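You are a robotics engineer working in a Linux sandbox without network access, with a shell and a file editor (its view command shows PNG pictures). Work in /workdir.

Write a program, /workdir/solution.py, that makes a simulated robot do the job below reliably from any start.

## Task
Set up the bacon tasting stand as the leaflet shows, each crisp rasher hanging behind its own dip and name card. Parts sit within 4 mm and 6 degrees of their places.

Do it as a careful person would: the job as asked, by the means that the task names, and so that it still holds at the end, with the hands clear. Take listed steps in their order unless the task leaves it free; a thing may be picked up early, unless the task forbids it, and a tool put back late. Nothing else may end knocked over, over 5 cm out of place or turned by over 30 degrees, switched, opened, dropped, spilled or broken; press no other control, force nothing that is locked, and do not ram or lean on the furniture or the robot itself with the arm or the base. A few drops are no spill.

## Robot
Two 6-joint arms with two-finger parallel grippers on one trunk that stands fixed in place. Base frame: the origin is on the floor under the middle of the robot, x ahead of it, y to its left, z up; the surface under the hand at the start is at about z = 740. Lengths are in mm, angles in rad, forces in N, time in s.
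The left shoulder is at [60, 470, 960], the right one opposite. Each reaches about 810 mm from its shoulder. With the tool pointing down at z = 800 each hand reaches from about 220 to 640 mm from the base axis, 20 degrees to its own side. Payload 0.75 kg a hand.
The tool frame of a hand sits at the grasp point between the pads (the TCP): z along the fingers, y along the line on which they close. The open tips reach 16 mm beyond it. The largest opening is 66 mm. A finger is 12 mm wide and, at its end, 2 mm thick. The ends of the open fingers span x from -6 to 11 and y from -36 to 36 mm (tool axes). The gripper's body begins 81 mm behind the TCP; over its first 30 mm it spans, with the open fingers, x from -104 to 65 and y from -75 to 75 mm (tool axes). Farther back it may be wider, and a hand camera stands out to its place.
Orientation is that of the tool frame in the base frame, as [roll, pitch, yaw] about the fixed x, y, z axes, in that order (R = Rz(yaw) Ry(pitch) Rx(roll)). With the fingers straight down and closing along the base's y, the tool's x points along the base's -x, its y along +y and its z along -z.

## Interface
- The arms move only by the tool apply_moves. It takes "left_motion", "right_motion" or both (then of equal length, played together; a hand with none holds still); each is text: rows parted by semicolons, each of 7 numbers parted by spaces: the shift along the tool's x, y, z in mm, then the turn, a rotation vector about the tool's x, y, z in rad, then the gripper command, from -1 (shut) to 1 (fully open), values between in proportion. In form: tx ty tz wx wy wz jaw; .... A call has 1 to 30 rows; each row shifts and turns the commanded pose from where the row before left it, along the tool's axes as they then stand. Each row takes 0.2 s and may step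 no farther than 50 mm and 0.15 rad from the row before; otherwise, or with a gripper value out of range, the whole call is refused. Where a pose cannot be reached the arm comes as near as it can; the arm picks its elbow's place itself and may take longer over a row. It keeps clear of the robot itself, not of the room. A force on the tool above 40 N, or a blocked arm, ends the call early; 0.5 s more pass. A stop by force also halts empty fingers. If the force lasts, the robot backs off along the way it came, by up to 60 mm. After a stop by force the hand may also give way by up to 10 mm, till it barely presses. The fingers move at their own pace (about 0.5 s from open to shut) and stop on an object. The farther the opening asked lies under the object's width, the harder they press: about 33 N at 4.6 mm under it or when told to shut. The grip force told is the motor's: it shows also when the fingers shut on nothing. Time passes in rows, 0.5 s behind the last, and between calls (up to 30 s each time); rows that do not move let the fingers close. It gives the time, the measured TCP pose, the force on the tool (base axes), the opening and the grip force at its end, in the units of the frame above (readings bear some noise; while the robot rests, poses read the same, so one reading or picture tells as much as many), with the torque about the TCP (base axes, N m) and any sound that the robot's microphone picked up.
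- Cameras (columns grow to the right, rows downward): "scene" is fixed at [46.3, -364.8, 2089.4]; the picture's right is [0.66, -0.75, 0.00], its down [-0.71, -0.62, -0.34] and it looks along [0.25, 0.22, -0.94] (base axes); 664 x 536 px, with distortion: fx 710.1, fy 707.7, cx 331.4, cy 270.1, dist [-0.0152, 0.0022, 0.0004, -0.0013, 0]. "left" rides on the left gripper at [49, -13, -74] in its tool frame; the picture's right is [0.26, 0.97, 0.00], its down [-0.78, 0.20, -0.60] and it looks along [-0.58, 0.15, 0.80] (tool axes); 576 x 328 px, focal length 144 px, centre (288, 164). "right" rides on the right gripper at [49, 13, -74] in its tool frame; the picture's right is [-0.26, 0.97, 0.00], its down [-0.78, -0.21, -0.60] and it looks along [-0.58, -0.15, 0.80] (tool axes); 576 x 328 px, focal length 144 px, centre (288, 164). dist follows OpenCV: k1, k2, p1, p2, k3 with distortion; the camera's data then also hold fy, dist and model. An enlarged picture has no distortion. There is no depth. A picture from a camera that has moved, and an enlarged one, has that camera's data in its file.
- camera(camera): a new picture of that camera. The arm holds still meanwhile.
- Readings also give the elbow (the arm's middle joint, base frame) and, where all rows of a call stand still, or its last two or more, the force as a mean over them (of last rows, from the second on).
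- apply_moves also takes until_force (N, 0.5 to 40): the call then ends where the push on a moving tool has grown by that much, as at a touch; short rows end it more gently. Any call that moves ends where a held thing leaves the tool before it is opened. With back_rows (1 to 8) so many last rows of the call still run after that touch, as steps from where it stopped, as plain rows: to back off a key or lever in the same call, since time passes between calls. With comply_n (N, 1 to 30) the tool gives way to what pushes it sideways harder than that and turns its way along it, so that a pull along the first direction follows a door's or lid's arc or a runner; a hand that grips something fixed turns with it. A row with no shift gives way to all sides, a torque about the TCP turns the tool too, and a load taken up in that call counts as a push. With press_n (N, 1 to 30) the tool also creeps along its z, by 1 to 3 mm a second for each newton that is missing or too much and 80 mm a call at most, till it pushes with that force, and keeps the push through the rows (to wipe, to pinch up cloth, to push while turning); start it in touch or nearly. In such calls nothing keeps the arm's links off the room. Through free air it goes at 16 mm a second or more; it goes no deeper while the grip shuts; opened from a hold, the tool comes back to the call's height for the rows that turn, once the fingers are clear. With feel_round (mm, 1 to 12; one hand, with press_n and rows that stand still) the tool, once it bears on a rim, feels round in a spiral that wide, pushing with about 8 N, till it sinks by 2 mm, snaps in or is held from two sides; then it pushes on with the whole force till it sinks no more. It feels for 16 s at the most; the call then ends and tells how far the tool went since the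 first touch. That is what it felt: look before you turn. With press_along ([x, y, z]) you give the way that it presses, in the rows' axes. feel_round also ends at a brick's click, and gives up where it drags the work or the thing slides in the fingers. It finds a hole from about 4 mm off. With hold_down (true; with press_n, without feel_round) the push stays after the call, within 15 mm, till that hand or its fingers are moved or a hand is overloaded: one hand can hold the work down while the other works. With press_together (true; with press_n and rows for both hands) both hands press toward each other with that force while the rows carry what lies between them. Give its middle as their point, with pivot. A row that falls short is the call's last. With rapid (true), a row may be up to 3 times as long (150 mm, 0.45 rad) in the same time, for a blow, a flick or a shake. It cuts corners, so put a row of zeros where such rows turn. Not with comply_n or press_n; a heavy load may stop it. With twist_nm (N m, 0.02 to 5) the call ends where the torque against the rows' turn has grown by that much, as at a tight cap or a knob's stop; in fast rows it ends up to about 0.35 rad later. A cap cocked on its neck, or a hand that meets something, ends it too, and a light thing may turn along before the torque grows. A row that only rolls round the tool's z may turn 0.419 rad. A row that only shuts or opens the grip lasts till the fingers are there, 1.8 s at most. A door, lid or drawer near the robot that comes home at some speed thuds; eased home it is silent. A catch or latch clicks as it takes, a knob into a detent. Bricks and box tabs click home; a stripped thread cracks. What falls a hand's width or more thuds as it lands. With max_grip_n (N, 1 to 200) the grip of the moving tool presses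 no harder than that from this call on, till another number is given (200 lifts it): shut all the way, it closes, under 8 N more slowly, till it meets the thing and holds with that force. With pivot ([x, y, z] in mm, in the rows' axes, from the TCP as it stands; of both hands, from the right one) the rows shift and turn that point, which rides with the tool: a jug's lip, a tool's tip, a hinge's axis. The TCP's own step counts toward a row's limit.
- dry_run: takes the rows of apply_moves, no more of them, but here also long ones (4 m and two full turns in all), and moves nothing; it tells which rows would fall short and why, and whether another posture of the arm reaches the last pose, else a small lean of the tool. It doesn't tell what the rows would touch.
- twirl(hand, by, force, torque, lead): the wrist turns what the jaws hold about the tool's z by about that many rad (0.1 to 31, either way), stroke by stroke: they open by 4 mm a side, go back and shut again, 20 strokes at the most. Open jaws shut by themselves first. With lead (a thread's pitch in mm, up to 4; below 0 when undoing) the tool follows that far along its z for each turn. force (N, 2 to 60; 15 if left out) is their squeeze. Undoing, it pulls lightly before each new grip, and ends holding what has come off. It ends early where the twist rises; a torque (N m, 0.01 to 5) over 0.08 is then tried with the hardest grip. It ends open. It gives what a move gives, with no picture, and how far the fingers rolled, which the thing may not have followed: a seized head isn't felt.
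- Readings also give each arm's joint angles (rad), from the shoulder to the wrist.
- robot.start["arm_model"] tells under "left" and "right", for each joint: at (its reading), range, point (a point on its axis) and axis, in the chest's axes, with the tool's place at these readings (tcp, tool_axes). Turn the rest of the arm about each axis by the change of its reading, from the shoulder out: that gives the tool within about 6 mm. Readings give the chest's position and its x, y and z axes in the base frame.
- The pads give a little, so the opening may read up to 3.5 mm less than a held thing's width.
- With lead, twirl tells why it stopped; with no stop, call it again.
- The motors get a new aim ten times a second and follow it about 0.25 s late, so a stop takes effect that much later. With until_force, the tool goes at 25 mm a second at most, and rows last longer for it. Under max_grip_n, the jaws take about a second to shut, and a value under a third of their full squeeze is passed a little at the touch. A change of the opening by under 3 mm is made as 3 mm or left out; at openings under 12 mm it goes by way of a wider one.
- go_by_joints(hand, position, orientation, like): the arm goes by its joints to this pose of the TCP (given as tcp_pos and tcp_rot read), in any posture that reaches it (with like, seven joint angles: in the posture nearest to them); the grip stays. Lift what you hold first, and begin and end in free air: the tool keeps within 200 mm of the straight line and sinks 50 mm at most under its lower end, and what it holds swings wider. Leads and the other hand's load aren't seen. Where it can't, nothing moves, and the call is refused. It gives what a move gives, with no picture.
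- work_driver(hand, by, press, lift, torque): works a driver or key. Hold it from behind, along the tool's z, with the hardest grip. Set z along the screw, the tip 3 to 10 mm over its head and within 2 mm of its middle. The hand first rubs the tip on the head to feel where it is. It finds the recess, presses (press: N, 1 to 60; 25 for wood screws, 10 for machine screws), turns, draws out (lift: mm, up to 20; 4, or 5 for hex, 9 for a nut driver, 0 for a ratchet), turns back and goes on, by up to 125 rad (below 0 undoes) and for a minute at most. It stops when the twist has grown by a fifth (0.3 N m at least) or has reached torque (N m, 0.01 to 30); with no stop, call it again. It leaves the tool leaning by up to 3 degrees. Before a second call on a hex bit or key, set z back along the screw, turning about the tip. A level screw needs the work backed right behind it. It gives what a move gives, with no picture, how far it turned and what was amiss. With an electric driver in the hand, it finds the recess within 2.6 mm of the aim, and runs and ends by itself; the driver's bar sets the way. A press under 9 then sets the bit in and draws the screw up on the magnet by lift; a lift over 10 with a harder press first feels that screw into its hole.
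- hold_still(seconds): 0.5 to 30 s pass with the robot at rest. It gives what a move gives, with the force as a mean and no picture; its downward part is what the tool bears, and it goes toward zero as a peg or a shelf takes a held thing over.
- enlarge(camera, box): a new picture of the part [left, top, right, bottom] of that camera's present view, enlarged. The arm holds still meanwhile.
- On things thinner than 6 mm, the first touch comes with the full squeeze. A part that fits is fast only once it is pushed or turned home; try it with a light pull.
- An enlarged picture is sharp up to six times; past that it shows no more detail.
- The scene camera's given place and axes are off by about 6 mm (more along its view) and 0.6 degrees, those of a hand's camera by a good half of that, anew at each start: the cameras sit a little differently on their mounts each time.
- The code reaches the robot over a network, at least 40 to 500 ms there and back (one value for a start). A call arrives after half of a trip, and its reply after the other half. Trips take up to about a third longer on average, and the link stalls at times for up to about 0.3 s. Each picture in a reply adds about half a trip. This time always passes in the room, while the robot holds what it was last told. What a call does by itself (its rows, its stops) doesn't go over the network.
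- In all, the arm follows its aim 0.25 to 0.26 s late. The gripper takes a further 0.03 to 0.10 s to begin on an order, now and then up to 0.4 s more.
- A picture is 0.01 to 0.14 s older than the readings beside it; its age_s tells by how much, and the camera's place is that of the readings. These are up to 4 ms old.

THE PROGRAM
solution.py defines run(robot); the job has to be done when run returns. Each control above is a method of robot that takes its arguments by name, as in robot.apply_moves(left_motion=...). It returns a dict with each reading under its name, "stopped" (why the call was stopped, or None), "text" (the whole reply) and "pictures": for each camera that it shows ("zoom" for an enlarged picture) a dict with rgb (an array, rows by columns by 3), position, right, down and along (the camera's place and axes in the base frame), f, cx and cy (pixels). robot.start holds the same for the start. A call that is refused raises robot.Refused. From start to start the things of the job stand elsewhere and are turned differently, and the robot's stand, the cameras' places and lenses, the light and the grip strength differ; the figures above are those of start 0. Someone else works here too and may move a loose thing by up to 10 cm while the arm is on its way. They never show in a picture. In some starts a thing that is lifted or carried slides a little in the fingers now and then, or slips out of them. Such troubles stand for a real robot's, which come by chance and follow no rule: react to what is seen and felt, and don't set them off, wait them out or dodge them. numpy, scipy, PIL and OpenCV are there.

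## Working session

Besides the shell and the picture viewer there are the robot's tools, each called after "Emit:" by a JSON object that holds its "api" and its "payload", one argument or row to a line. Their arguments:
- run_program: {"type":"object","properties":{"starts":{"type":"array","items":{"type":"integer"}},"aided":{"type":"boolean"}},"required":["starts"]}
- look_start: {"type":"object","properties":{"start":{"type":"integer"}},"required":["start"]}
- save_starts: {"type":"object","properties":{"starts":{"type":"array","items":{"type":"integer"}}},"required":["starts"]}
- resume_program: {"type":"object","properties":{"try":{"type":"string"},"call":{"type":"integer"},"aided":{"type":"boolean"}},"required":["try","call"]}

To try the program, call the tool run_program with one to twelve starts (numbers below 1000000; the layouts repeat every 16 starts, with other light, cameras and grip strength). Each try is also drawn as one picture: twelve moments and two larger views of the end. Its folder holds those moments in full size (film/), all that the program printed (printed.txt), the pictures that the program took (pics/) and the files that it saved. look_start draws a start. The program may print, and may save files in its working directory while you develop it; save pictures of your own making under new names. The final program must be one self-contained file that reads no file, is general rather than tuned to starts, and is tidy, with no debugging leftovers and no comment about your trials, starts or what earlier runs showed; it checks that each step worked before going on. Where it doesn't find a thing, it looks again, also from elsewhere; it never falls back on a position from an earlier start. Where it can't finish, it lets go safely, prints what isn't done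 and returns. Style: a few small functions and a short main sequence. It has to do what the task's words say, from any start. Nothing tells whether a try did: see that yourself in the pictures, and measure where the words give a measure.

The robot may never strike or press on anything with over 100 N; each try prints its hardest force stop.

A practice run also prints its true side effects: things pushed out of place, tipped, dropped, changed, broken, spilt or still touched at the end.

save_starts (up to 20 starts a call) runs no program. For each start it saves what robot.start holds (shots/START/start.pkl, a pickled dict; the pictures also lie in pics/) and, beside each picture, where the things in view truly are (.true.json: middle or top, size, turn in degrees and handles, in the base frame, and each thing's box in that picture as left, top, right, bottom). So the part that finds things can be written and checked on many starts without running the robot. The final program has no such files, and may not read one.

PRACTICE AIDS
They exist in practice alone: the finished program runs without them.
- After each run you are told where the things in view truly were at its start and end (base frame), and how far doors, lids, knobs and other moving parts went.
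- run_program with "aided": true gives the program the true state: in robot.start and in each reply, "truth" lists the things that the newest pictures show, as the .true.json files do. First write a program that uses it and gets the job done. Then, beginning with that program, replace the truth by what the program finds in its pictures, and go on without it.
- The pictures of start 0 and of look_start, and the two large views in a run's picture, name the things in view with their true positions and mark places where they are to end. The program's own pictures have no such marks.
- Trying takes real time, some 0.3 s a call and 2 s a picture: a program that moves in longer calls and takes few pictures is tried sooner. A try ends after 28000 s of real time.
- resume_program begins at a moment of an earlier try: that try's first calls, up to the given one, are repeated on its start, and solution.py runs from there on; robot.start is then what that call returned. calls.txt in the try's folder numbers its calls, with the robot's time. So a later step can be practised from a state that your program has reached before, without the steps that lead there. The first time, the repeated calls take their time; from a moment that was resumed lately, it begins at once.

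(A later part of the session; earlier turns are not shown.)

```bash
cd /workdir && cat src/e_world.py src/f_travel.py
```

```text
# ---------------------------------------------------------------- the table and what is on it

TABLE_TOP = [('table', np.eye(4), box((100, -1200, 0), (1400, 1200, TABLE)))]
TRUNK = [('trunk', np.eye(4), box((-120, -600, 780), (181, 600, 843)))]
RESTING, SEATED = (.5, .5, 3, 5, 5, 2), (1.5, 1.5, 1.5, 2.5, 2.5, 1)
RAIL_Z = SOCKET_Z + SHOULDER


class World:
    def __init__(self, robot):
        self.robot, self.arms = robot, [Arm(robot, 'left'), Arm(robot, 'right')]
        self.scene_lens = robot.start['pictures']['scene']
        self.scene_pose = matrix_of(self.scene_lens)
        self.fixtures = [Thing(kind) for kind in (STAND, LEAFLET, HOLDER, BLOCK, RACK)]
        self.stand, self.leaflet, holder, block, rack = self.fixtures
        self.rail = Thing(RAIL, goal=at(0, SOCKET_Y, RAIL_Z))
        cups, cards, rashers = ([Thing(kind, flavour, at(x, y, z)) for flavour, x in COLUMNS.items()] for kind, y, z in
                                ((CUP, WELL_Y, WELL_Z), (CARD, SLOT_Y, BOARD), (RASHER, SOCKET_Y, RAIL_Z + 12)))
        self.posts = posts = [Thing(POST, label, at(x, SOCKET_Y, SOCKET_Z)) for label, x in zip(('first', 'second'), SOCKETS)]
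        self.steps = [cups, cards, posts, [self.rail], rashers]
        self.parts = sum(self.steps, [])
        self.things = self.fixtures + self.parts
        self.stores = {CARD: [(holder, at(0, y, 12)) for y in HOLDER_SLOTS], POST: [(block, at(x, 0, 4)) for x in (-27, 27)],
                       RASHER: [(rack, at(x, 0, 116)) for x in (-93, -31, 31, 93)]}
        for step in (cards, posts, rashers):
            for part, seat in zip(step, self.stores[step[0].kind]):
                part.support, part.T, part.lost = *seat, step is not posts

    def bodies(self, *but):
        return TRUNK + [body for thing in self.things if thing.known and thing not in but for body in thing.bodies()]

    def obstacles(self, *but):
        return Bodies(self.bodies(*but) + TABLE_TOP)

    def shift(self, thing, T):
        """Gives a thing a new pose; what it bears goes along."""
        for part, seat in self.riders(thing):
            self.shift(part, T @ seat)
        thing.T = T

    def goal_seat(self, part):
        """The part's place as (support, pose on it)."""
        if part.kind is RASHER:
            return self.rail, at(carry(inv(self.rail.T) @ self.stand.T, part.goal[:3, 3])[0], 0, 12)
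        return self.stand, part.goal

    def free_seats(self, kind):
        """The places that are made for this kind of part and hold none."""
        ready = kind is not RASHER or self.is_placed(self.rail, 8)
        seats = [self.goal_seat(part) for part in self.parts if part.kind is kind and ready] + self.stores.get(kind, [])
        return [(support, seat) for support, seat in seats if support.known and not any(
            part.known and part.kind is kind and norm((part.T - support.T @ seat)[:3, 3]) < 20 for part in self.parts)]

    def is_placed(self, part, within=3.0):
        off = inv(self.stand.T @ part.goal) @ part.T
        square = not part.kind.period or abs(np.sin(yaw_of(off))) < 5 * DEG
        return part.known and self.stand.known and norm(off[:3, 3]) < within and lean_of(off) < 5 * DEG and square

    def riders(self, thing):
        """The parts that a thing bears, each with its pose on it."""
        return [(part, inv(thing.T) @ part.T) for part in self.parts if part.support is thing]

    def look(self, arm, points=None):
        picture = arm.snap(points)
        return View(picture, arm.tool @ arm.mount, fingers(arm.tool, arm.gap), self.bodies())

    def overview(self):
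        """The scene camera's view, put together from four enlarged quarters."""
        height, width = self.scene_lens['rgb'].shape[:2]
        rgb, first = np.zeros((2 * height, 2 * width, 3), np.uint8), None
        for x, y in grid((0, width), (0, height)).astype(int).tolist():
            tile = self.robot.enlarge(camera='scene', box=[x // 2, y // 2, (x + width) // 2, (y + height) // 2])['pictures']['zoom']
            first = first or tile
            s = first['f'] / tile['f']
            shift = [first[c] - .5 - s * (tile[c] - .5) - corner for c, corner in (('cx', x), ('cy', y))]
            rgb[y:y + height, x:x + width] = cv2.warpAffine(tile['rgb'], np.c_[s * np.eye(2), shift], (width, height),
                                                            flags=cv2.INTER_CUBIC, borderMode=cv2.BORDER_REPLICATE)
        return View(dict(first, rgb=rgb), self.scene_pose, bodies=self.bodies())


def discord(view, thing, T):
    """How far the colour at pose T is from that of the thing's flavour."""
    return norm(view.tint(thing, T) - thing.kind.palette[thing.label]) if thing.kind.palette else 0.0


def recheck(world, view, thing):
    """Renews the pose of a thing on the table if its place is in view; it is lost if it is not there."""
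    if len(view.edges(thing, thing.T)) > 0.4 * len(thing.kind.seen_from(view.T[:3, 3], thing.T)):
        found = fit([view], thing, levelled(thing.T), RESTING, 4)
        thing.lost = found.share < 0.5 or norm((found.T - thing.T)[:2, 3]) > 6 or discord(view, thing, found.T) > 0.35
        world.shift(thing, found.T)


def appraise(world, view, thing, T):
    """Fits a thing on the table and then what it bears; the share is for them all."""
    riders = world.riders(thing)
    view.bodies = Bodies(view.hands + world.bodies() + [body for part, seat in riders for body in part.bodies(T @ seat)])
    found = fit([view], thing, T, RESTING, 4)
    borne = [fit([view], part, found.T @ seat, SEATED, 3).share for part, seat in riders]
    return replace(found, share=(2 * found.share + np.mean(borne or found.share)) / 3)


def spot(world, view, things):
    """Looks in a view for lost things of one kind, in the seats for them and on the table."""
    first, kind, finds = things[0], things[0].kind, []
    view.bodies = Bodies(view.hands + world.bodies())
    tries = [(fit([view], first, support.T @ seat, SEATED, 3), support) for support, seat in world.free_seats(kind)]
    if kind.sketch:
        places = on_table(view, kind.sketched(world.riders(first)), Bodies(world.bodies()), 6 + 2 * len(things))
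        tries += [(appraise(world, view, first, nearby(view, kind.sketched(), T, 5 * kind.sketch[0])), None) for T in places]
    for found, support in sorted(tries, key=lambda tried: -tried[0].share):
        if found.share > (0.52 if kind.sketch else 0.35) and all(norm((found.T - T)[:3, 3]) > 20 for T, _ in finds):
            finds.append((found.T, support))
    finds = finds[:None if kind.palette else len(things)]
    costs = np.array([[discord(view, thing, T) + 0.1 * (support is not thing.support) for T, support in finds] for thing in things])
    for i, j in zip(*linear_sum_assignment(np.minimum(costs, 0.4))):
        if costs[i, j] < 0.4:
            world.shift(things[i], finds[j][0])
            things[i].support, things[i].lost = finds[j][1], False


def survey(world, view, things):
    """Checks that what stood on the table is still there, and looks for what is lost."""
    for thing in things:
        if thing.known and not thing.support:
            recheck(world, view, thing)
    for kind in dict.fromkeys(thing.kind for thing in things):
        wanted = [thing for thing in things if thing.kind is kind and thing.lost]
        if wanted:
            spot(world, view, wanted)


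# ---------------------------------------------------------------- getting about

CRUISE = TABLE + 240


def raised(arm, T, z):
    return arm.within_reach(at(0, 0, z - T[2, 3]) @ T) if z > T[2, 3] else T


def room(arm, T, obstacles):
    """The gap between the obstacles and the arm, with what it holds, at tool pose T."""
    return Bodies(arm.bodies(T, max(arm.opening, arm.gap)) + (arm.load.bodies(T @ arm.held) if arm.load else [])).gap(obstacles)


def beside(world, arm, T, shifts):
    """The pose moved to the camera's side by the first of these shifts that is in reach and clear."""
    poses = [arm.within_reach(T @ at(0, -arm.sign * shift)) for shift in shifts]
    return next((U for U in poses if arm.strain(U) < 0.05 and room(arm, U, world.obstacles(arm.load)) > 6), T)


def route(world, arm, goal):
    """The lowest safe way to a pose: up, round the shoulder and down. An empty hand keeps above all parts."""
    obstacles, start = world.obstacles(arm.load), arm.tool
    lowest = min(start[2, 3], goal[2, 3]) + 8 if arm.load else CRUISE
    for z in np.arange(lowest, 1160, 12):
        up, over = raised(arm, start, z), raised(arm, goal, z)
        arc = arm.arc(up, over)
        if all(room(arm, T, obstacles) > min(22, norm((T - start)[:3, 3]) / 3, norm((T - goal)[:3, 3]) / 3) and arm.strain(T) < 0.12 for T in arc):
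            return line(start, up, 25) + arc + line(over, goal, 25)
    raise Trouble('the %s arm has no free way' % arm.side)


def park(world, arm):
    if norm((arm.tool - arm.parked)[:3, 3]) > 60:
        arm.follow(route(world, arm, arm.parked))


def travel(world, arm, goal):
    for other in world.arms:
        if other is not arm:
            park(world, other)
    arm.follow(route(world, arm, goal))


def clear_view(world):
    for arm in world.arms:
        park(world, arm)
    return world.overview()


def look_round(world, things):
    """Surveys with the scene camera, and with the hands' cameras while something is missing."""
    survey(world, clear_view(world), things)
    for swing, arm in itertools.product((0.1, 0.5, 0.9), world.arms):
        if not all(thing.known for thing in things):
            travel(world, arm, arm.unpolar([-arm.sign * swing, 330, 70, 0, 0, -0.3]))
            survey(world, world.look(arm), [thing for thing in things if not thing.known])


# ---------------------------------------------------------------- calibration

LOOSE = (5, 5, 5, 30, 30, 30)
STAND_HALVES = [grid((0, x), (-95, 95), (0, 36)) for x in (-200, 200)]


def viewpoints(world, arm, count=8):
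    """Poses from which the hand's camera sees the stand well, as unlike one another as can be; the highest first."""
    swing, obstacles, good = arm.polar(world.stand.T)[0], world.obstacles(), []
    view, rim = View(arm.lens, arm.mount, fingers(np.eye(4), 66)), carry(world.stand.T, STAND_FACE[:, :3])
    for p in np.random.default_rng(0).uniform([swing - .5, 260, -100, -1.4, -.5, -.7], [swing + .5, 680, 40, 1.4, .5, .3], (1500, 6)):
        T = arm.unpolar(p)
        if arm.strain(T) < -0.1:
            good.append((view.shows(carry(inv(T), rim)).mean() / norm((T @ arm.mount - world.stand.T)[:3, 3]) ** 1.5, T, arm.angles_at(T)))
    good = [found for found in sorted(good, key=lambda found: -found[0])[:len(good) // 3] if Bodies(arm.bodies(found[1], 66)).gap(obstacles) > 40]
    picks = sorted(good, key=lambda found: -found[1][2, 3])[:1]
    while 0 < len(picks) < count:
        picks.append(max(good, key=lambda found: min(norm(found[2] - pick[2]) for pick in picks)))
    return [T for _, T, _ in picks]


def lock_on(view, stand):
    """The stand's pose in a view from a camera that may be aimed some degrees amiss."""
    found = fit([view], stand, stand.T, LOOSE, 8)
    if found.share < 0.8:
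        poses = [view.T @ pose(turn(aim)) @ inv(view.T) @ stand.T for aim in grid(*[spread(6, 3) * DEG] * 3)]
        likely = search(view, STAND, poses, grid(spread(32, 4), spread(32, 4), [0]), 3)[:6]
        found = best_of([found] + [fit([view], stand, T, LOOSE, 10) for T in likely])
    return found.T


def sighting(views, thing, T, predict):
    """The weighted misfit of predict(x), a thing's pose from the camera, to what the views show; none if they show little."""
    hand = thing is GRIPPER
    found = fit(views, thing, T, (1, 1, 1, 5, 5, 5) if hand else LOOSE, 1.5 if hand else 4)
    doubt = inv(found.certainty + 1e-6 * np.eye(6)) + np.diag(np.repeat([.5 * DEG, .2] if hand else [.1 * DEG, .4], 3)) ** 2
    back, weight = inv(found.T) @ views[0].T, inv(np.linalg.cholesky(doubt))
    return [lambda x: weight @ untwist(back @ predict(x))] * int(found.share > (0.8 if hand else 0.6))


class Calibration:
    """Fits the stand's pose and the errors of the cameras and arms to looks at the stand and the fingers."""
    DOUBT = np.r_[.02, 15, 15, [.01] * 3, 6, 6, 10, np.tile(np.repeat([.03, .03, .006, 4, .007, 2.5], 3), 2)]

    def __init__(self, world, scene):
        self.world, self.scene, self.rough, self.x = world, scene, levelled(world.stand.T), 0 * self.DOUBT
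        self.misfits = sighting([scene], world.stand, world.stand.T, lambda x: inv(scene.T @ twist(x[3:9])) @ self.stand(x))

    def stand(self, x):
        return self.rough @ at(x[1], x[2], 0, x[0])

    def build(self, arm, x):
        """An arm's joint zeros, camera mount and footing."""
        zeros, mount, footing = x[9:].reshape(2, 3, 6)[self.world.arms.index(arm)]
        return zeros, arm.given_mount @ twist(mount), at(*arm.shoulder) @ twist(footing)

    def see_fingers(self, arm):
        view = self.world.look(arm, carry(arm.tool, grid((-20, 20), (-55, 55), (-20, 20))))
        T = search(view, GRIPPER.kind, [arm.tool], grid(*[spread(12, 1.3)] * 3), 1)[0]
        return self.take_in(sighting([view], GRIPPER, T, lambda x: inv(self.build(arm, x)[1])))

    def see_stand(self, arm):
        T = lock_on(self.world.look(arm), self.world.stand)
        views, q = [self.world.look(arm, carry(T, half)) for half in STAND_HALVES], arm.q

        def predict(x):
            zeros, mount, footing = self.build(arm, x)
            return inv(footing @ forward(q + zeros) @ mount) @ self.stand(x)
        return self.take_in(sighting(views, self.world.stand, T, predict))

    def take_in(self, misfits, loss='soft_l1', rounds=4):
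        self.misfits += misfits
        self.x = least_squares(lambda x: np.concatenate([x / self.DOUBT] + [misfit(x) for misfit in self.misfits]), self.x,
                               x_scale=self.DOUBT, loss=loss, f_scale=2, max_nfev=rounds).x
        self.world.stand.T, self.world.scene_pose = self.stand(self.x), self.scene.T @ twist(self.x[3:9])
        for arm in self.world.arms:
            arm.zeros, arm.mount, arm.footing = self.build(arm, self.x)
        return len(misfits)


def calibrate(world):
    calibration = Calibration(world, clear_view(world))
    for arm in world.arms:
        fingers_seen, stands_seen = calibration.see_fingers(arm), 0
        for T in viewpoints(world, arm):
            travel(world, arm, T)
            fingers_seen += fingers_seen < 2 and calibration.see_fingers(arm)
            stands_seen += calibration.see_stand(arm)
        if stands_seen < 4:
            raise Trouble('the %s camera does not find the stand' % arm.side)
    calibration.take_in([], 'cauchy', 20)
    for thing in world.things[1:]:
        if not thing.support:
            world.shift(thing, levelled(world.scene_pose @ inv(calibration.scene.T) @ thing.T))
```

```bash
cd /workdir && cat src/g_plan.py src/h_work.py
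```

```text
# ---------------------------------------------------------------- planning

@dataclass
class Stance:
    """How an arm stands to a seat when it takes a part from it or puts one in."""
    arm: Arm
    support: Thing               # None for the table
    seat: np.ndarray             # on the support
    posture: np.ndarray          # the part's turn and lean in the seat
    grasp: np.ndarray            # the tool's pose on the part
    way: np.ndarray              # the shift that lifts the part clear
    corner: float                # the x of the corner that goes in first, or 0
    cost: float = 0

    @property
    def place(self):
        return self.support.T @ self.seat if self.support else self.seat

    @property
    def tool(self):
        return self.place @ self.posture @ self.grasp

    def above(self, height):
        """The tool's pose at this height on the way out."""
        return at(*self.way * height / self.way[2]) @ self.tool

    def entry(self, depth):
        """The tool's poses that lead the part in, from over the mouth. Corner first, it slides up to its end stop and is then laid level."""
        if not self.corner:
            return [self.above(depth + 4), self.above(depth - 6)]
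        pivot, side = self.place @ self.posture @ at(self.corner), np.sign(self.corner)
        return [pivot @ pose(ry(side * pitch * DEG), (side * slide, 0, height)) @ inv(pivot) @ self.tool
                for slide, height, pitch in ((-3, depth + 4, 7), (-3, 2.5, 7), (2, 2.5, 7), (1.5, 1, 0))]


def hover(stance, part, T):
    """The pose above tool pose T at which the open fingers are clear of the part."""
    return raised(stance.arm, T, stance.place[2, 3] + part.kind.top + 20 - TIP[2] * T[2, 2])


def clearance(stance, part, obstacles, neighbours):
    """The least room for the open hand on its way to the seat, and for the part on its way out."""
    T, bodies = stance.tool, stance.arm.bodies
    way_in = [T] + line(T, hover(stance, part, T), 40)
    room = min(Bodies(bodies(U, 66 if U is way_in[-1] else part.kind.opening)).gap(obstacles) for U in way_in)
    way_out = [stance.above(part.kind.lift / 2), stance.above(part.kind.lift), stance.entry(part.kind.depth)[1]]
    for U in way_out if room > 0 else ():
        room = min(room, Bodies(bodies(U, part.kind.width)).gap(obstacles), Bodies(part.bodies(U @ inv(stance.grasp))).gap(neighbours))
    return room


def stances(arm, kind, support, seat, grasp, putting):
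    """All stances within the arm's reach for one grasp, the easiest first."""
    (x, z, tilt), found = grasp, []
    G, pivot = at(x, 0, z) @ pose(ry(-tilt * DEG) @ DOWN) @ at(*-TIP), at(0, 0, min(z, 0) if putting else z)
    corners = {kind.corner * putting, -kind.corner * putting}
    for yaw, lean, slope, corner in grid(np.arange(0, 360, kind.period or 15) * DEG, kind.leans[putting], kind.slopes, corners):
        stance = Stance(arm, support, seat, at(yaw=yaw) @ pivot @ twist([lean * DEG, 0, 0, 0, 0, 0]) @ inv(pivot), G, None, corner)
        stance.way = rz(yaw_of(stance.place) + yaw) @ [slope, 0, 1] * kind.lift
        T = stance.tool
        strain = max(map(arm.strain, [T, stance.above(kind.lift)] + stance.entry(kind.depth)[:2 * bool(corner)]))
        if strain < 0:
            stance.cost = abs(tilt - kind.grasps[0][2]) / 30 + abs(lean) / 3 - 3 * slope + abs(arm.polar(T)[3]) / 2 + 8 * max(strain + .25, 0)
            found.append(stance)
    return sorted(found, key=lambda stance: stance.cost)


class Planner:
    """Finds the legs, each a (take, put) of stances, that bring a part to a seat."""

    def __init__(self, world, part):
        self.world, self.part, self.obstacles, self.known = world, part, world.obstacles(part), {}

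    def stance(self, arm, seat, grasp, putting):
        key = arm, seat[0], seat[1].tobytes(), grasp, putting
            best, neighbours = None, None
            for stance in stances(arm, self.part.kind, *seat, grasp, putting):
                if best and stance.cost > best.cost:
                    break
                neighbours = neighbours or Bodies(self.world.bodies(self.part, seat[0], *self.world.posts * (self.part.kind is RAIL)))
                room = clearance(stance, self.part, self.obstacles, neighbours)
                stance.cost += max(6 - room, 0) / 4
                if room > 1.2 and not (best and best.cost < stance.cost):
                    best = stance
            self.known[key] = best

    def leg(self, source, target):
        """The cheapest (cost, take, put) from one seat to another."""
        legs = [(np.inf, None, None)]
        for arm, grasp in itertools.product(self.world.arms, self.part.kind.grasps):
            take = self.stance(arm, source, grasp, False)
            put = take and self.stance(arm, target, grasp, True)
            if put:
                legs.append((2 + take.cost + put.cost, take, put))
        return min(legs, key=lambda leg: leg[0])

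    def stations(self):
        """Seats where the part may rest while the other hand comes, the most central first."""
        world, kind = self.world, self.part.kind
        spare = {CUP: [(None, at(x, y, TABLE)) for x, y in grid(np.arange(230, 560, 30), spread(150, 30))]
                 + [(world.stand, at(x, 50, BOARD)) for x in spread(120, 30)],
                 RAIL: [(None, at(x, y, TABLE, np.pi / 2)) for x, y in grid(np.arange(220, 400, 30), spread(100, 50))],
                 RASHER: [(world.rail, at(x, 0, 12)) for x in spread(130, 20)]}.get(kind, [])
        found = []
        for support, seat in spare + world.free_seats(kind):
            T = support.T @ seat if support else seat
            if Bodies(self.part.bodies(T)).gap(Bodies(world.bodies(self.part, support))) > 10:
                found.append((max(norm(T[:2, 3] - arm.shoulder[:2]) for arm in world.arms), support, seat))
        return [(support, seat) for _, support, seat in sorted(found, key=lambda station: station[0])[:12]]

    def first_leg(self):
        part = self.part
        source, target = (part.support, inv(part.support.T) @ part.T if part.support else part.T), self.world.goal_seat(part)
        best = self.leg(source, target)
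        for station in self.stations() if best[0] > 7 else []:
            onward = self.leg(station, target)[0]
            if onward < best[0]:
                cost, take, put = self.leg(source, station)
                best = min(best, (cost + onward, take, put), key=lambda leg: leg[0])
        if best[1] is None:
            raise Trouble('no hand can bring %s to its place' % part)
        return best[1:]


# ---------------------------------------------------------------- taking and putting

def close_views(world, arm, part, *poses):
    """The hand camera's whole view, and an enlarged one of the part at these poses."""
    points = np.vstack([carry(T, part.kind.corners) + shift for T in poses for shift in np.vstack([np.eye(3), -np.eye(3)]) * 10])
    return [world.look(arm), world.look(arm, points)]


def refit(world, views, thing, near):
    """Renews the pose of a thing and of what bears it, best at the point near; what is not there is lost."""
    if thing.support:
        refit(world, views, thing.support, near)
    T, doubt = (thing.T, SEATED) if thing.support else (levelled(thing.T, thing.T[2, 3]), RESTING)
    found = fit(views, thing, T, doubt, 3, pose(T[:3, :3], near))
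    if found.share < 0.8:
        found = best_of([found, fit(views, thing, nearby(views[0], thing.kind, T, 12), doubt, 3, pose(T[:3, :3], near))])
    if found.share < 0.45:
        thing.lost = True
        raise Trouble('%s is not where it was' % thing)
    world.shift(thing, found.T)


def inspect(world, arm, part):
    """Looks at a part from close by and renews its pose."""
    refit(world, close_views(world, arm, part, part.T), part, part.T[:3, 3])


def check_hold(arm, views):
    """Finds how the part lies in the fingers: as it was taken, unless it has plainly slid."""
    part, about = arm.load, arm.tool @ at(*TIP)
    kept, slid = (fit(views, part, part.T, doubt, reach, about) for doubt, reach in (((.4, .6, .4, .8, .3, .8), 2), ((.6, 6, .6, 4, .4, 4), 7)))
    found = slid if slid.share > kept.share + 0.1 else kept
    if found.share < 0.3:
        part.lost, arm.load = True, None
        raise Trouble('%s is not in the fingers' % part)
    part.T, arm.held = found.T, inv(arm.tool) @ found.T


def take(world, part, stance):
    arm, kind, expected = stance.arm, part.kind, stance.place
    arm.opening = 66
    travel(world, arm, beside(world, arm, hover(stance, part, stance.tool), kind.asides[0]))
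    inspect(world, arm, part)
    if world.is_placed(part):
        return
    spin = 0 if kind.period else yaw_of(inv(part.T) @ expected)
    stance = replace(stance, support=None, seat=part.T @ at(yaw=spin))
    if norm((stance.place - expected)[:3, 3]) > 15 or arm.strain(stance.tool) > 0.03:
        raise Trouble('%s has moved' % part)
    arm.opening = kind.opening
    arm.move(hover(stance, part, stance.tool))
    arm.move(stance.tool)
    arm.settle(stance.tool, 1.5)
    offset = untwist(inv(stance.tool) @ arm.tool) * [0, 1, 0, 1, 0, 1]
    arm.grip(0, kind.force)
    if abs(arm.gap + 1 - kind.width) > 4.5:
        raise Trouble('the fingers did not close on %s' % part)
    arm.load, arm.held, part.support = part, inv(stance.grasp @ twist(offset)), None
    arm.move(stance.above(kind.lift), 6)


def insert(world, stance):
    """Aims the held part at its seat and leads it in; tells whether it went in."""
    arm, part = stance.arm, stance.arm.load
    views = close_views(world, arm, part, part.T, stance.place)
    check_hold(arm, views)
    if stance.support:
        refit(world, views, stance.support, stance.place[:3, 3])
    stance.grasp = inv(arm.held)
    mouth, *inside = stance.entry(part.kind.depth)
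    arm.follow(line(arm.tool, at(0, 0, 4) @ mouth, 8) + [mouth])
    arm.settle(mouth, 0.9, arm.held[:3, 3])
    arm.follow([T for A, B in zip([arm.tool] + inside, inside) for T in line(A, B, 2.5)], learn=False)
    return arm.miss(inside[-1], arm.held[:3, 3])[2] < 3.5


def put(world, part, stance):
    arm, kind = stance.arm, part.kind
    stance.grasp = inv(arm.held)
    for attempt in range(4):
        if attempt:
            arm.move(stance.above(kind.lift), 6)
        travel(world, arm, beside(world, arm, stance.above(kind.lift), kind.asides[1]))
        if insert(world, stance):
            break
    else:
        arm.move(stance.above(kind.lift), 6)
        raise Trouble('%s does not go into its seat' % part)
    arm.move(stance.above(-0.5), 4, learn=False)
    arm.load, part.T, part.support = None, stance.place, stance.support
    arm.grip(kind.opening)
    arm.move(hover(stance, part, stance.tool))
    arm.opening = 66
    arm.move(beside(world, arm, arm.tool, kind.asides[0]))
    inspect(world, arm, part)


def bring(world, part):
    """Brings a part to its place, by way of a resting place where one hand cannot."""
    for _ in range(3):
        if not part.known:
            raise Trouble('%s is not in sight' % part)
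        source, target = Planner(world, part).first_leg()
        take(world, part, source)
        if source.arm.load:
            source.arm.origin = source
            put(world, part, target)
        if world.is_placed(part):
            return
    raise Trouble('%s does not stay in its place' % part)


def let_go(world):
    """Frees the hands; what one holds goes back where it came from."""
    for arm in world.arms:
        if arm.load:
            try:
                put(world, arm.load, arm.origin)
            except Trouble as trouble:
                print(trouble)
        if arm.load:
            arm.load.lost, arm.load = True, None
        if arm.opening == 0:
            arm.grip(min(arm.gap + 20, 66))


def do_step(world, step):
    """Brings each part of a step, the farthest first; one that gives trouble waits till the others are done."""
    queue = sorted(step, key=lambda part: -norm((world.stand.T @ part.goal - part.T)[:2, 3]))
    for _ in range(len(step) + 6):
        part = queue.pop(0)
        try:
            bring(world, part)
        except Trouble as trouble:
            print(trouble)
            queue.append(part)
            let_go(world)
            look_round(world, world.things)
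        if not queue:
            return
    raise Trouble('gave up on ' + ', '.join(map(str, queue)))


def run(robot):
    world = World(robot)
    try:
        survey(world, clear_view(world), world.things)
        if not world.stand.known:
            raise Trouble('the stand is not in sight')
        calibrate(world)
        look_round(world, world.things)
        for step in world.steps:
            do_step(world, step)
        clear_view(world)
    except Trouble as trouble:
        print(trouble)
    undone = [str(part) for part in world.parts if not world.is_placed(part)]
    print('not done: ' + ', '.join(undone) if undone else 'the stand is set up')
```

```bash
cd /workdir && cat build.sh dev/trailer.py dev/only.py dev/lib.py dev/util.py dev/f3.py dev/seg.sh; ls runs | tail -14; ls runs/022_start2 | head -30
```

```text
#!/bin/bash
cd /workdir; cat src/[a-z]_*.py > solution.py
[ "$1" = dev ] && cat dev/trailer.py >> solution.py
[ -n "$2" ] && cat "$2" >> solution.py
python -m py_compile solution.py && wc -l solution.py


# ======== development trailer
import pickle, time, builtins, traceback, os
np.set_printoptions(precision=1, suppress=True, linewidth=200)
DEV = dict(t=0, truth={}, n=0, calls=0, log=open('dev.txt', 'w'), cpu=time.process_time(), world=None)
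TRUE_NAMES = {CUP: dict(maple='mustard cup', pepper='barbecue sauce cup', chilli='ketchup cup', herb='herb dip cup'),
              CARD: {f: f + ' name card' for f in COLUMNS}, RASHER: {f: 'crisp %s rasher' % f for f in COLUMNS},
              STAND: {'': 'walnut tasting stand'}, RAIL: {'': 'bacon rail'}}
def say(*a):
    builtins.print('%6.1f #%d' % (DEV['t'], DEV['calls']), *a, file=DEV['log'], flush=True)
def print(*a):
    say('PRINT', *a); builtins.print('%.0f' % DEV['t'], *a)
def truth_of(thing):
    c = [t for t in DEV['truth'].get('all', []) if t['name'] == TRUE_NAMES.get(thing.kind, {}).get(thing.label) or (thing.kind is POST and 'post' in t['name'])]
    if not c: return ''
    mid = carry(thing.T, (thing.kind.corners[1:].min(0) + thing.kind.corners[1:].max(0)) / 2)
    t = min(c, key=lambda t: norm(mid - t['centre']))
    return 'est-true %s yaw %.1f tilt %s' % (mid - t['centre'], (yaw_of(thing.T) / DEG - t['yaw'] + 90) % 180 - 90 if thing.kind.period else 0, t.get('tilt'))
class Spy:
    def __init__(s, robot): s.r = robot; s.start = robot.start; s.Refused = robot.Refused
    def __getattr__(s, name):
        def call(**k):
            r = getattr(s.r, name)(**k); DEV['calls'] += 1
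            DEV['t'] = r.get('time_s', DEV['t'])
            if r.get('truth'): DEV['truth']['all'] = r['truth']
            odd = [l for l in r['text'].split('\n') if l.split(':')[0].split('_')[0] not in ('time', 'left', 'right', 'chest position', 'chest axes')] if name == 'apply_moves' else []
            odd = [l[:200] for l in odd if any(w in l.lower() for w in ('sound', 'short', 'stop', 'thud', 'click', 'crack', 'slip', 'left the'))]
            odd = [l for l in odd if not l.startswith('stops so far')]
            if odd or r.get('stopped'): say('REPLY', r.get('stopped'), odd)
            return r
        return call
def dev_picture(views, things, tag):
    ims = []
    for v in views:
        im = (255 * (np.clip(v.rgb, 0, 255) / 255) ** .65).astype(np.uint8); k = 1.5 if im.shape[1] < 700 else 1
        im = cv2.resize(im, None, fx=k, fy=k, interpolation=cv2.INTER_CUBIC)
        for thing in things:
            E = v.edges(thing, thing.T)
            if len(E):
                u, _ = v.normals(E, thing.T); m, n, f = v.match(E, thing.T, 2)
                for a, b, c in zip(u, m, f): cv2.circle(im, tuple((((a + .5) * k - .5) * 16).astype(int)), 16, (0, 255, 0) if c and norm(a - b) < 1.2 else (255, 0, 255), -1, cv2.LINE_AA, 4)
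        ims.append(im)
    DEV['n'] += 1; name = 'v%03d_%s' % (DEV['n'], tag.replace('the ', '').replace(' ', '_'))
    cv2.imwrite(name + '.jpg', np.hstack(ims)[:, :, ::-1], [1, 85])
    w = DEV['world']
    pickle.dump(dict(views=[dict(rgb=cv2.imencode('.png', v.raw)[1], f=v.f, cx=v.centre[0] + .5, cy=v.centre[1] + .5, T=v.T, hands=getattr(v, 'handpose', None)) for v in views],
                     things=[(t.kind.name, t.label, t.T, t.known, w.things.index(t.support) if t.support else None) for t in w.things], truth=DEV['truth'].get('all')), open(name + '.pkl', 'wb'))
    return name
_init = View.__init__
def _view_init(s, picture, *a, **k): _init(s, picture, *a, **k); s.raw = picture['rgb']
View.__init__ = _view_init
_look = World.look
def _wlook(s, arm, *a):
    v = _look(s, arm, *a); v.handpose = (arm.tool, arm.gap); DEV['views'] = (DEV.get('views', []) + [v])[-2:]; return v
World.look = _wlook
_fit = fit
def fit(views, thing, T, doubt, reach, about=None):
    r = _fit(views, thing, T, doubt, reach, about); share, U = r.share, r.T
    if DEV.get('verbose'):
        ref = T if about is None else about; d = inv(ref) @ U @ inv(T) @ ref
        say('     fit %s %.2f' % (thing, share), d[:3, 3], rotvec(d[:3, :3]) / DEG)
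    return r
def traced(name, before=None, after=None, verbose=False):
    f = globals()[name]
    def g(*a, **k):
        if before: before(*a)
        old = DEV.get('verbose'); DEV['verbose'] = verbose or old; r = None
        try:
            r = f(*a, **k); return r
        finally:
            DEV['verbose'] = old
            if after:
                try: after(r, *a)
                except Exception: say(traceback.format_exc())
    globals()[name] = g
def off(w, part):
    d = inv(w.stand.T @ part.goal) @ part.T; return 'off %s lean %.1f' % (d[:3, 3], lean_of(d) / DEG)
def desc(s): return '%s corner %.0f tilt %.0f lean %.0f slope %.1f cost %.1f at %s on %s' % (s.arm.side, s.corner, np.arccos(-s.grasp[2, 2]) / DEG, lean_of(s.posture) / DEG, norm(s.way[:2]) / s.way[2], s.cost, s.place[:3, 3], s.support)
traced('inspect', None, lambda r, w, arm, p: say('  inspect', p, dev_picture(DEV['views'], [p] + [p.support] * bool(p.support), 'inspect ' + str(p)), truth_of(p), off(w, p)), True)
def _hold_before(arm, views): DEV['held'] = arm.load
traced('check_hold', _hold_before, lambda r, arm, views: say('  hold gap %.1f' % arm.gap, truth_of(DEV['held']), dev_picture(views, [DEV['held']], 'hold ' + str(DEV['held'])) if not arm.load else ''), True)
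def _refit_after(r, w, views, thing, near):
    load = [a.load for a in w.arms if a.load]
    if load and thing.kind is not load[0].kind: say('  aim', truth_of(thing), dev_picture(views, load + [thing], 'aim ' + str(load[0])))
traced('refit', None, _refit_after, True)
traced('insert', None, lambda r, w, s: say('  insert', r, s.arm.load and (s.arm.miss(s.entry(s.arm.load.kind.depth)[-1], s.arm.held[:3, 3]), truth_of(s.arm.load))))
traced('take', lambda w, p, s: say('TAKE', p, desc(s), 'cpu %.0f' % time.process_time()))
traced('put', lambda w, p, s: say('PUT', p, desc(s)))
traced('survey', None, lambda r, w, v, things: say('SURVEY', dev_picture([v], [t for t in things if t.known], 'survey'), 'lost', [str(t) for t in things if not t.known], *['\n      %s %s' % (t, truth_of(t)) for t in things if t.known and t.kind in (STAND, RAIL, CUP)]))
traced('calibrate', None, lambda r, w: say('CALIBRATED', *[(a.zeros / DEG, rotvec((inv(a.given_mount) @ a.mount)[:3, :3]) / DEG, (inv(a.given_mount) @ a.mount)[:3, 3], untwist(inv(at(*a.shoulder)) @ a.footing) / np.repeat([DEG, 1], 3)) for a in w.arms], truth_of(w.stand)))
_sighting = sighting
DEV['sight'] = []
def sighting(views, thing, T, predict):
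    f = _fit(views, thing, T, *(((1, 1, 1, 5, 5, 5), 1.5) if thing is GRIPPER else (LOOSE, 4))); old = thing.T; thing.T = f.T; d = inv(old) @ f.T
    say('  cal %s %.2f' % (thing, f.share), d[:3, 3], rotvec(d[:3, :3]) / DEG, 'cam', views[0].T[:3, 3], 'f', [round(v.f) for v in views], dev_picture(views, [thing], 'cal') if DEV.get('calpics') else ''); thing.T = old
    DEV['sight'].append((thing.kind.name, f.share, inv(views[0].T) @ f.T, f.certainty, [(a.q, a.given_mount) for a in DEV['world'].arms], views[0].T))
    return _sighting(views, thing, T, predict)
DEV['servo'] = []
_follow = Arm.follow
def _afollow(s, poses, learn=True):
    rec = dict(side=s.side, t=DEV['t'], start=s.q.copy(), want=s.angles_at(poses[-1]), lag=np.c_[s.bias, s.play], load=str(s.load), learn=learn, n=len(poses), before=s.command)
    _follow(s, poses, learn); rec.update(q=s.q.copy(), cmd=s.command, aim=s.aim, way=s.way); DEV['servo'].append(rec)
Arm.follow = _afollow
_move = Arm.move
def _amove(s, T, *a, **k):
    try: _move(s, T, *a, **k)
    finally: say('       move z %.0f miss' % T[2, 3], s.miss(T, s.held[:3, 3] if s.load else TIP), rotvec(s.tool[:3, :3] @ T[:3, :3].T) / DEG, 'strain %.2f' % s.strain(T))
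Arm.move = _amove
_winit = World.__init__
def _world_init(s, robot): _winit(s, robot); DEV['world'] = s
World.__init__ = _world_init
_run = run
def run(robot):
    try: _run(Spy(robot))
    except Exception as e: print(repr(e) if 'enough' in repr(e) else traceback.format_exc()[-700:])
    pickle.dump(dict(servo=DEV['servo'], sight=DEV['sight'], truth=DEV['truth'].get('all')), open('log.pkl', 'wb'))
    say('END cpu %.0f' % time.process_time())

DEV['troubles']=0
_let=let_go
class Enough(Exception):pass
def let_go(w):
    DEV['troubles']+=1
    _let(w)
    if DEV['troubles']>2:raise Enough()
_do=do_step
def do_step(w,step):
    x=[t for t in w.robot.start['truth'] if 'stand' in t['name']][0]['centre'][0]
    early=round(x) in EARLY
    DEV['troubles']=0
    if (step[0].kind in (CUP,CARD))==early:
        try:_do(w,step)
        except Enough:
            print('enough of',step[0].kind.name)
            if step[0].kind in (POST,RAIL):raise Trouble('enough')
EARLY=(418,489,377,523,488,399)
# the program's parts, for offline work
import glob,time
from util import *
exec(''.join(open(f).read() for f in sorted(glob.glob('/workdir/src/[a-z]_*.py'))))
def overlay(view,thing,T,im=None,reach=2):
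    im=gam(np.clip(view.rgb,0,255)) if im is None else im
    E=view.edges(thing,T)
    if len(E):
        u,_=view.normals(E,T);m,n,f=view.match(E,T,reach)
        for a,b,c in zip(u,m,f):cv2.circle(im,tuple((a*16).astype(int)),14,(0,255,0) if c and norm(a-b)<1.2 else (255,0,255),-1,cv2.LINE_AA,4)
    return im
def crop(view,thing,T,size=(400,300),reach=2,label=''):
    E=np.vstack(thing.kind.edges(carry(inv(T),view.T[:3,3])));u=view.pixels(carry(T,E[:,:3]));u=np.clip(u,0,view.rgb.shape[1::-1])
    c=(u.min(0)+u.max(0))/2;s=min(np.array(size)/(np.ptp(u,axis=0)*1.2+20));A=np.array([[s,0,size[0]/2-s*c[0]],[0,s,size[1]/2-s*c[1]]])
    im=cv2.warpAffine(gam(np.clip(view.rgb,0,255)),A,size,flags=cv2.INTER_CUBIC);E=view.edges(thing,T)
    if len(E):
        u,_=view.normals(E,T);m,n,f=view.match(E,T,reach)
        for a,b,k in zip(u,m,f):cv2.circle(im,tuple(((a*s+A[:,2])*16).astype(int)),16,(0,255,0) if k and norm(a-b)<1.2 else (255,0,255),-1,cv2.LINE_AA,4)
    cv2.putText(im,label,(4,16),0,.5,(255,255,0),1,cv2.LINE_AA);return im
KINDS={k.name:k for k in (STAND,LEAFLET,RACK,HOLDER,BLOCK,CUP,CARD,POST,RAIL,RASHER)}
def saved(run,n):
    f=glob.glob(f'/workdir/runs/{run}/v{n:03d}_*.pkl')[0];d=pickle.load(open(f,'rb'));things=[]
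    for name,label,T,known,sup in d['things']:
        t=Thing(KINDS[name],label);t.T,t.lost=T,not known;things.append(t)
    for t,x in zip(things,d['things']):t.support=None if x[4] is None else things[x[4]]
    B=TRUNK+[b for t in things if t.known for b in t.bodies()]
    views=[View(dict(v,rgb=cv2.imdecode(v['rgb'],1)),v['T'],fingers(*v['hands']) if v['hands'] else [],B) for v in d['views']]
    return views,things,d['truth']
def show(views,things,name='a',k=1.5):
    ims=[]
    for v in views:
        im=cv2.resize(gam(np.clip(v.rgb,0,255)),None,fx=k,fy=k,interpolation=cv2.INTER_CUBIC)
        for thing in things:
            E=v.edges(thing,thing.T)
            if len(E):
                u,_=v.normals(E,thing.T);m,n,f=v.match(E,thing.T,2)
                for a,b,c in zip(u,m,f):cv2.circle(im,tuple((((a+.5)*k-.5)*16).astype(int)),16,(0,255,0) if c and norm(a-b)<1.2 else (255,0,255),-1,cv2.LINE_AA,4)
        ims.append(im)
    if name:sheet(ims,2,name)
    return ims
import pickle,cv2,numpy as np
np.set_printoptions(precision=2,suppress=True,linewidth=170)
def load(d): return pickle.load(open(f'/workdir/runs/{d}/log.pkl','rb'))
def sheet(ims,cols,name='a',scale=1):
    h=max(i.shape[0] for i in ims);w=max(i.shape[1] for i in ims)
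    n=(len(ims)+cols-1)//cols
    S=np.zeros((n*h,cols*w,3),np.uint8)
    for k,i in enumerate(ims):
        S[k//cols*h:k//cols*h+i.shape[0],k%cols*w:k%cols*w+i.shape[1]]=i
    if scale!=1:S=cv2.resize(S,None,fx=scale,fy=scale,interpolation=cv2.INTER_AREA if scale<1 else cv2.INTER_CUBIC)
    cv2.imwrite(f'/workdir/tmp/{name}.png',S[:,:,::-1])
def gam(i,g=0.65): return (255*(i/255.)**g).astype(np.uint8)
def proj(p,P):
    d=np.atleast_2d(P)-p['position'];z=d@p['along']
    return np.stack([d@p['right']/z*p['f']+p['cx'],d@p['down']/z*p['f']+p['cy']],1)
def ray(p,uv):
    uv=np.atleast_2d(uv).astype(float)
    return p['along']+np.outer((uv[:,0]-p['cx'])/p['f'],p['right'])+np.outer((uv[:,1]-p['cy'])/p['f'],p['down'])
def onz(p,uv,z):
    d=ray(p,uv);return p['position']+d*((z-p['position'][2])/d[:,2])[:,None]
def rect(p,c,yaw,z,xr,yr,s,grid=10):
    y=np.radians(yaw);ex=np.array([np.cos(y),np.sin(y),0]);ey=np.array([-np.sin(y),np.cos(y),0])
    X,Y=np.meshgrid(np.arange(xr[0],xr[1],1/s),np.arange(yr[1],yr[0],-1/s))
    P=np.array([c[0],c[1],z])+X.reshape(-1,1)*ex+Y.reshape(-1,1)*ey
    uv=proj(p,P).astype(np.float32).reshape(*X.shape,2)
    im=gam(cv2.remap(p['rgb'],uv[...,0],uv[...,1],cv2.INTER_CUBIC))
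    if grid:
        for x in range(int(np.ceil(xr[0]/grid))*grid,xr[1],grid):
            for yy in range(int(np.ceil(yr[0]/grid))*grid,yr[1],grid):
                cv2.circle(im,(int((x-xr[0])*s),int((yr[1]-yy)*s)),1,(0,255,255) if x and yy else (255,0,255),-1)
    return im
from lib import *
import sys
ims=[]
for spec in sys.argv[1:]:
    run,n=spec.split(':');views,things,truth=saved(run,int(n))
    ims.append(gam(np.clip(views[-1].rgb,0,255)))
sheet(ims,3)
#!/bin/bash
# seg.sh run from to [pattern to drop]
awk -v a=$2 -v b=$3 '$1+0>=a && $1+0<=b' /workdir/runs/$1/dev.txt | grep -Ev "${4:-zzzz}" | sed 's/the //g; s/est-true/e-t/; s/  */ /g; s/\[ /[/g' | cut -c1-190
021_start1
021_start3
022_start0
022_start1
022_start10
022_start11
022_start13
022_start2
022_start3
022_start4
022_start5
022_start6
022_start7
022_start8
calls.txt
dev.txt
film
film.png
log.pkl
pics
printed.txt
solution.py
v001_survey.jpg
v001_survey.pkl
v002_survey.jpg
v002_survey.pkl
v003_inspect_second_post.jpg
v003_inspect_second_post.pkl
v004_aim_second_post.jpg
v004_aim_second_post.pkl
v005_inspect_second_post.jpg
v005_inspect_second_post.pkl
v006_inspect_second_post.jpg
v006_inspect_second_post.pkl
v007_aim_second_post.jpg
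v007_aim_second_post.pkl
v008_inspect_second_post.jpg
v008_inspect_second_post.pkl
v009_survey.jpg
v009_survey.pkl
v010_inspect_first_post.jpg
v010_inspect_first_post.pkl
v011_aim_first_post.jpg
v011_aim_first_post.pkl
```

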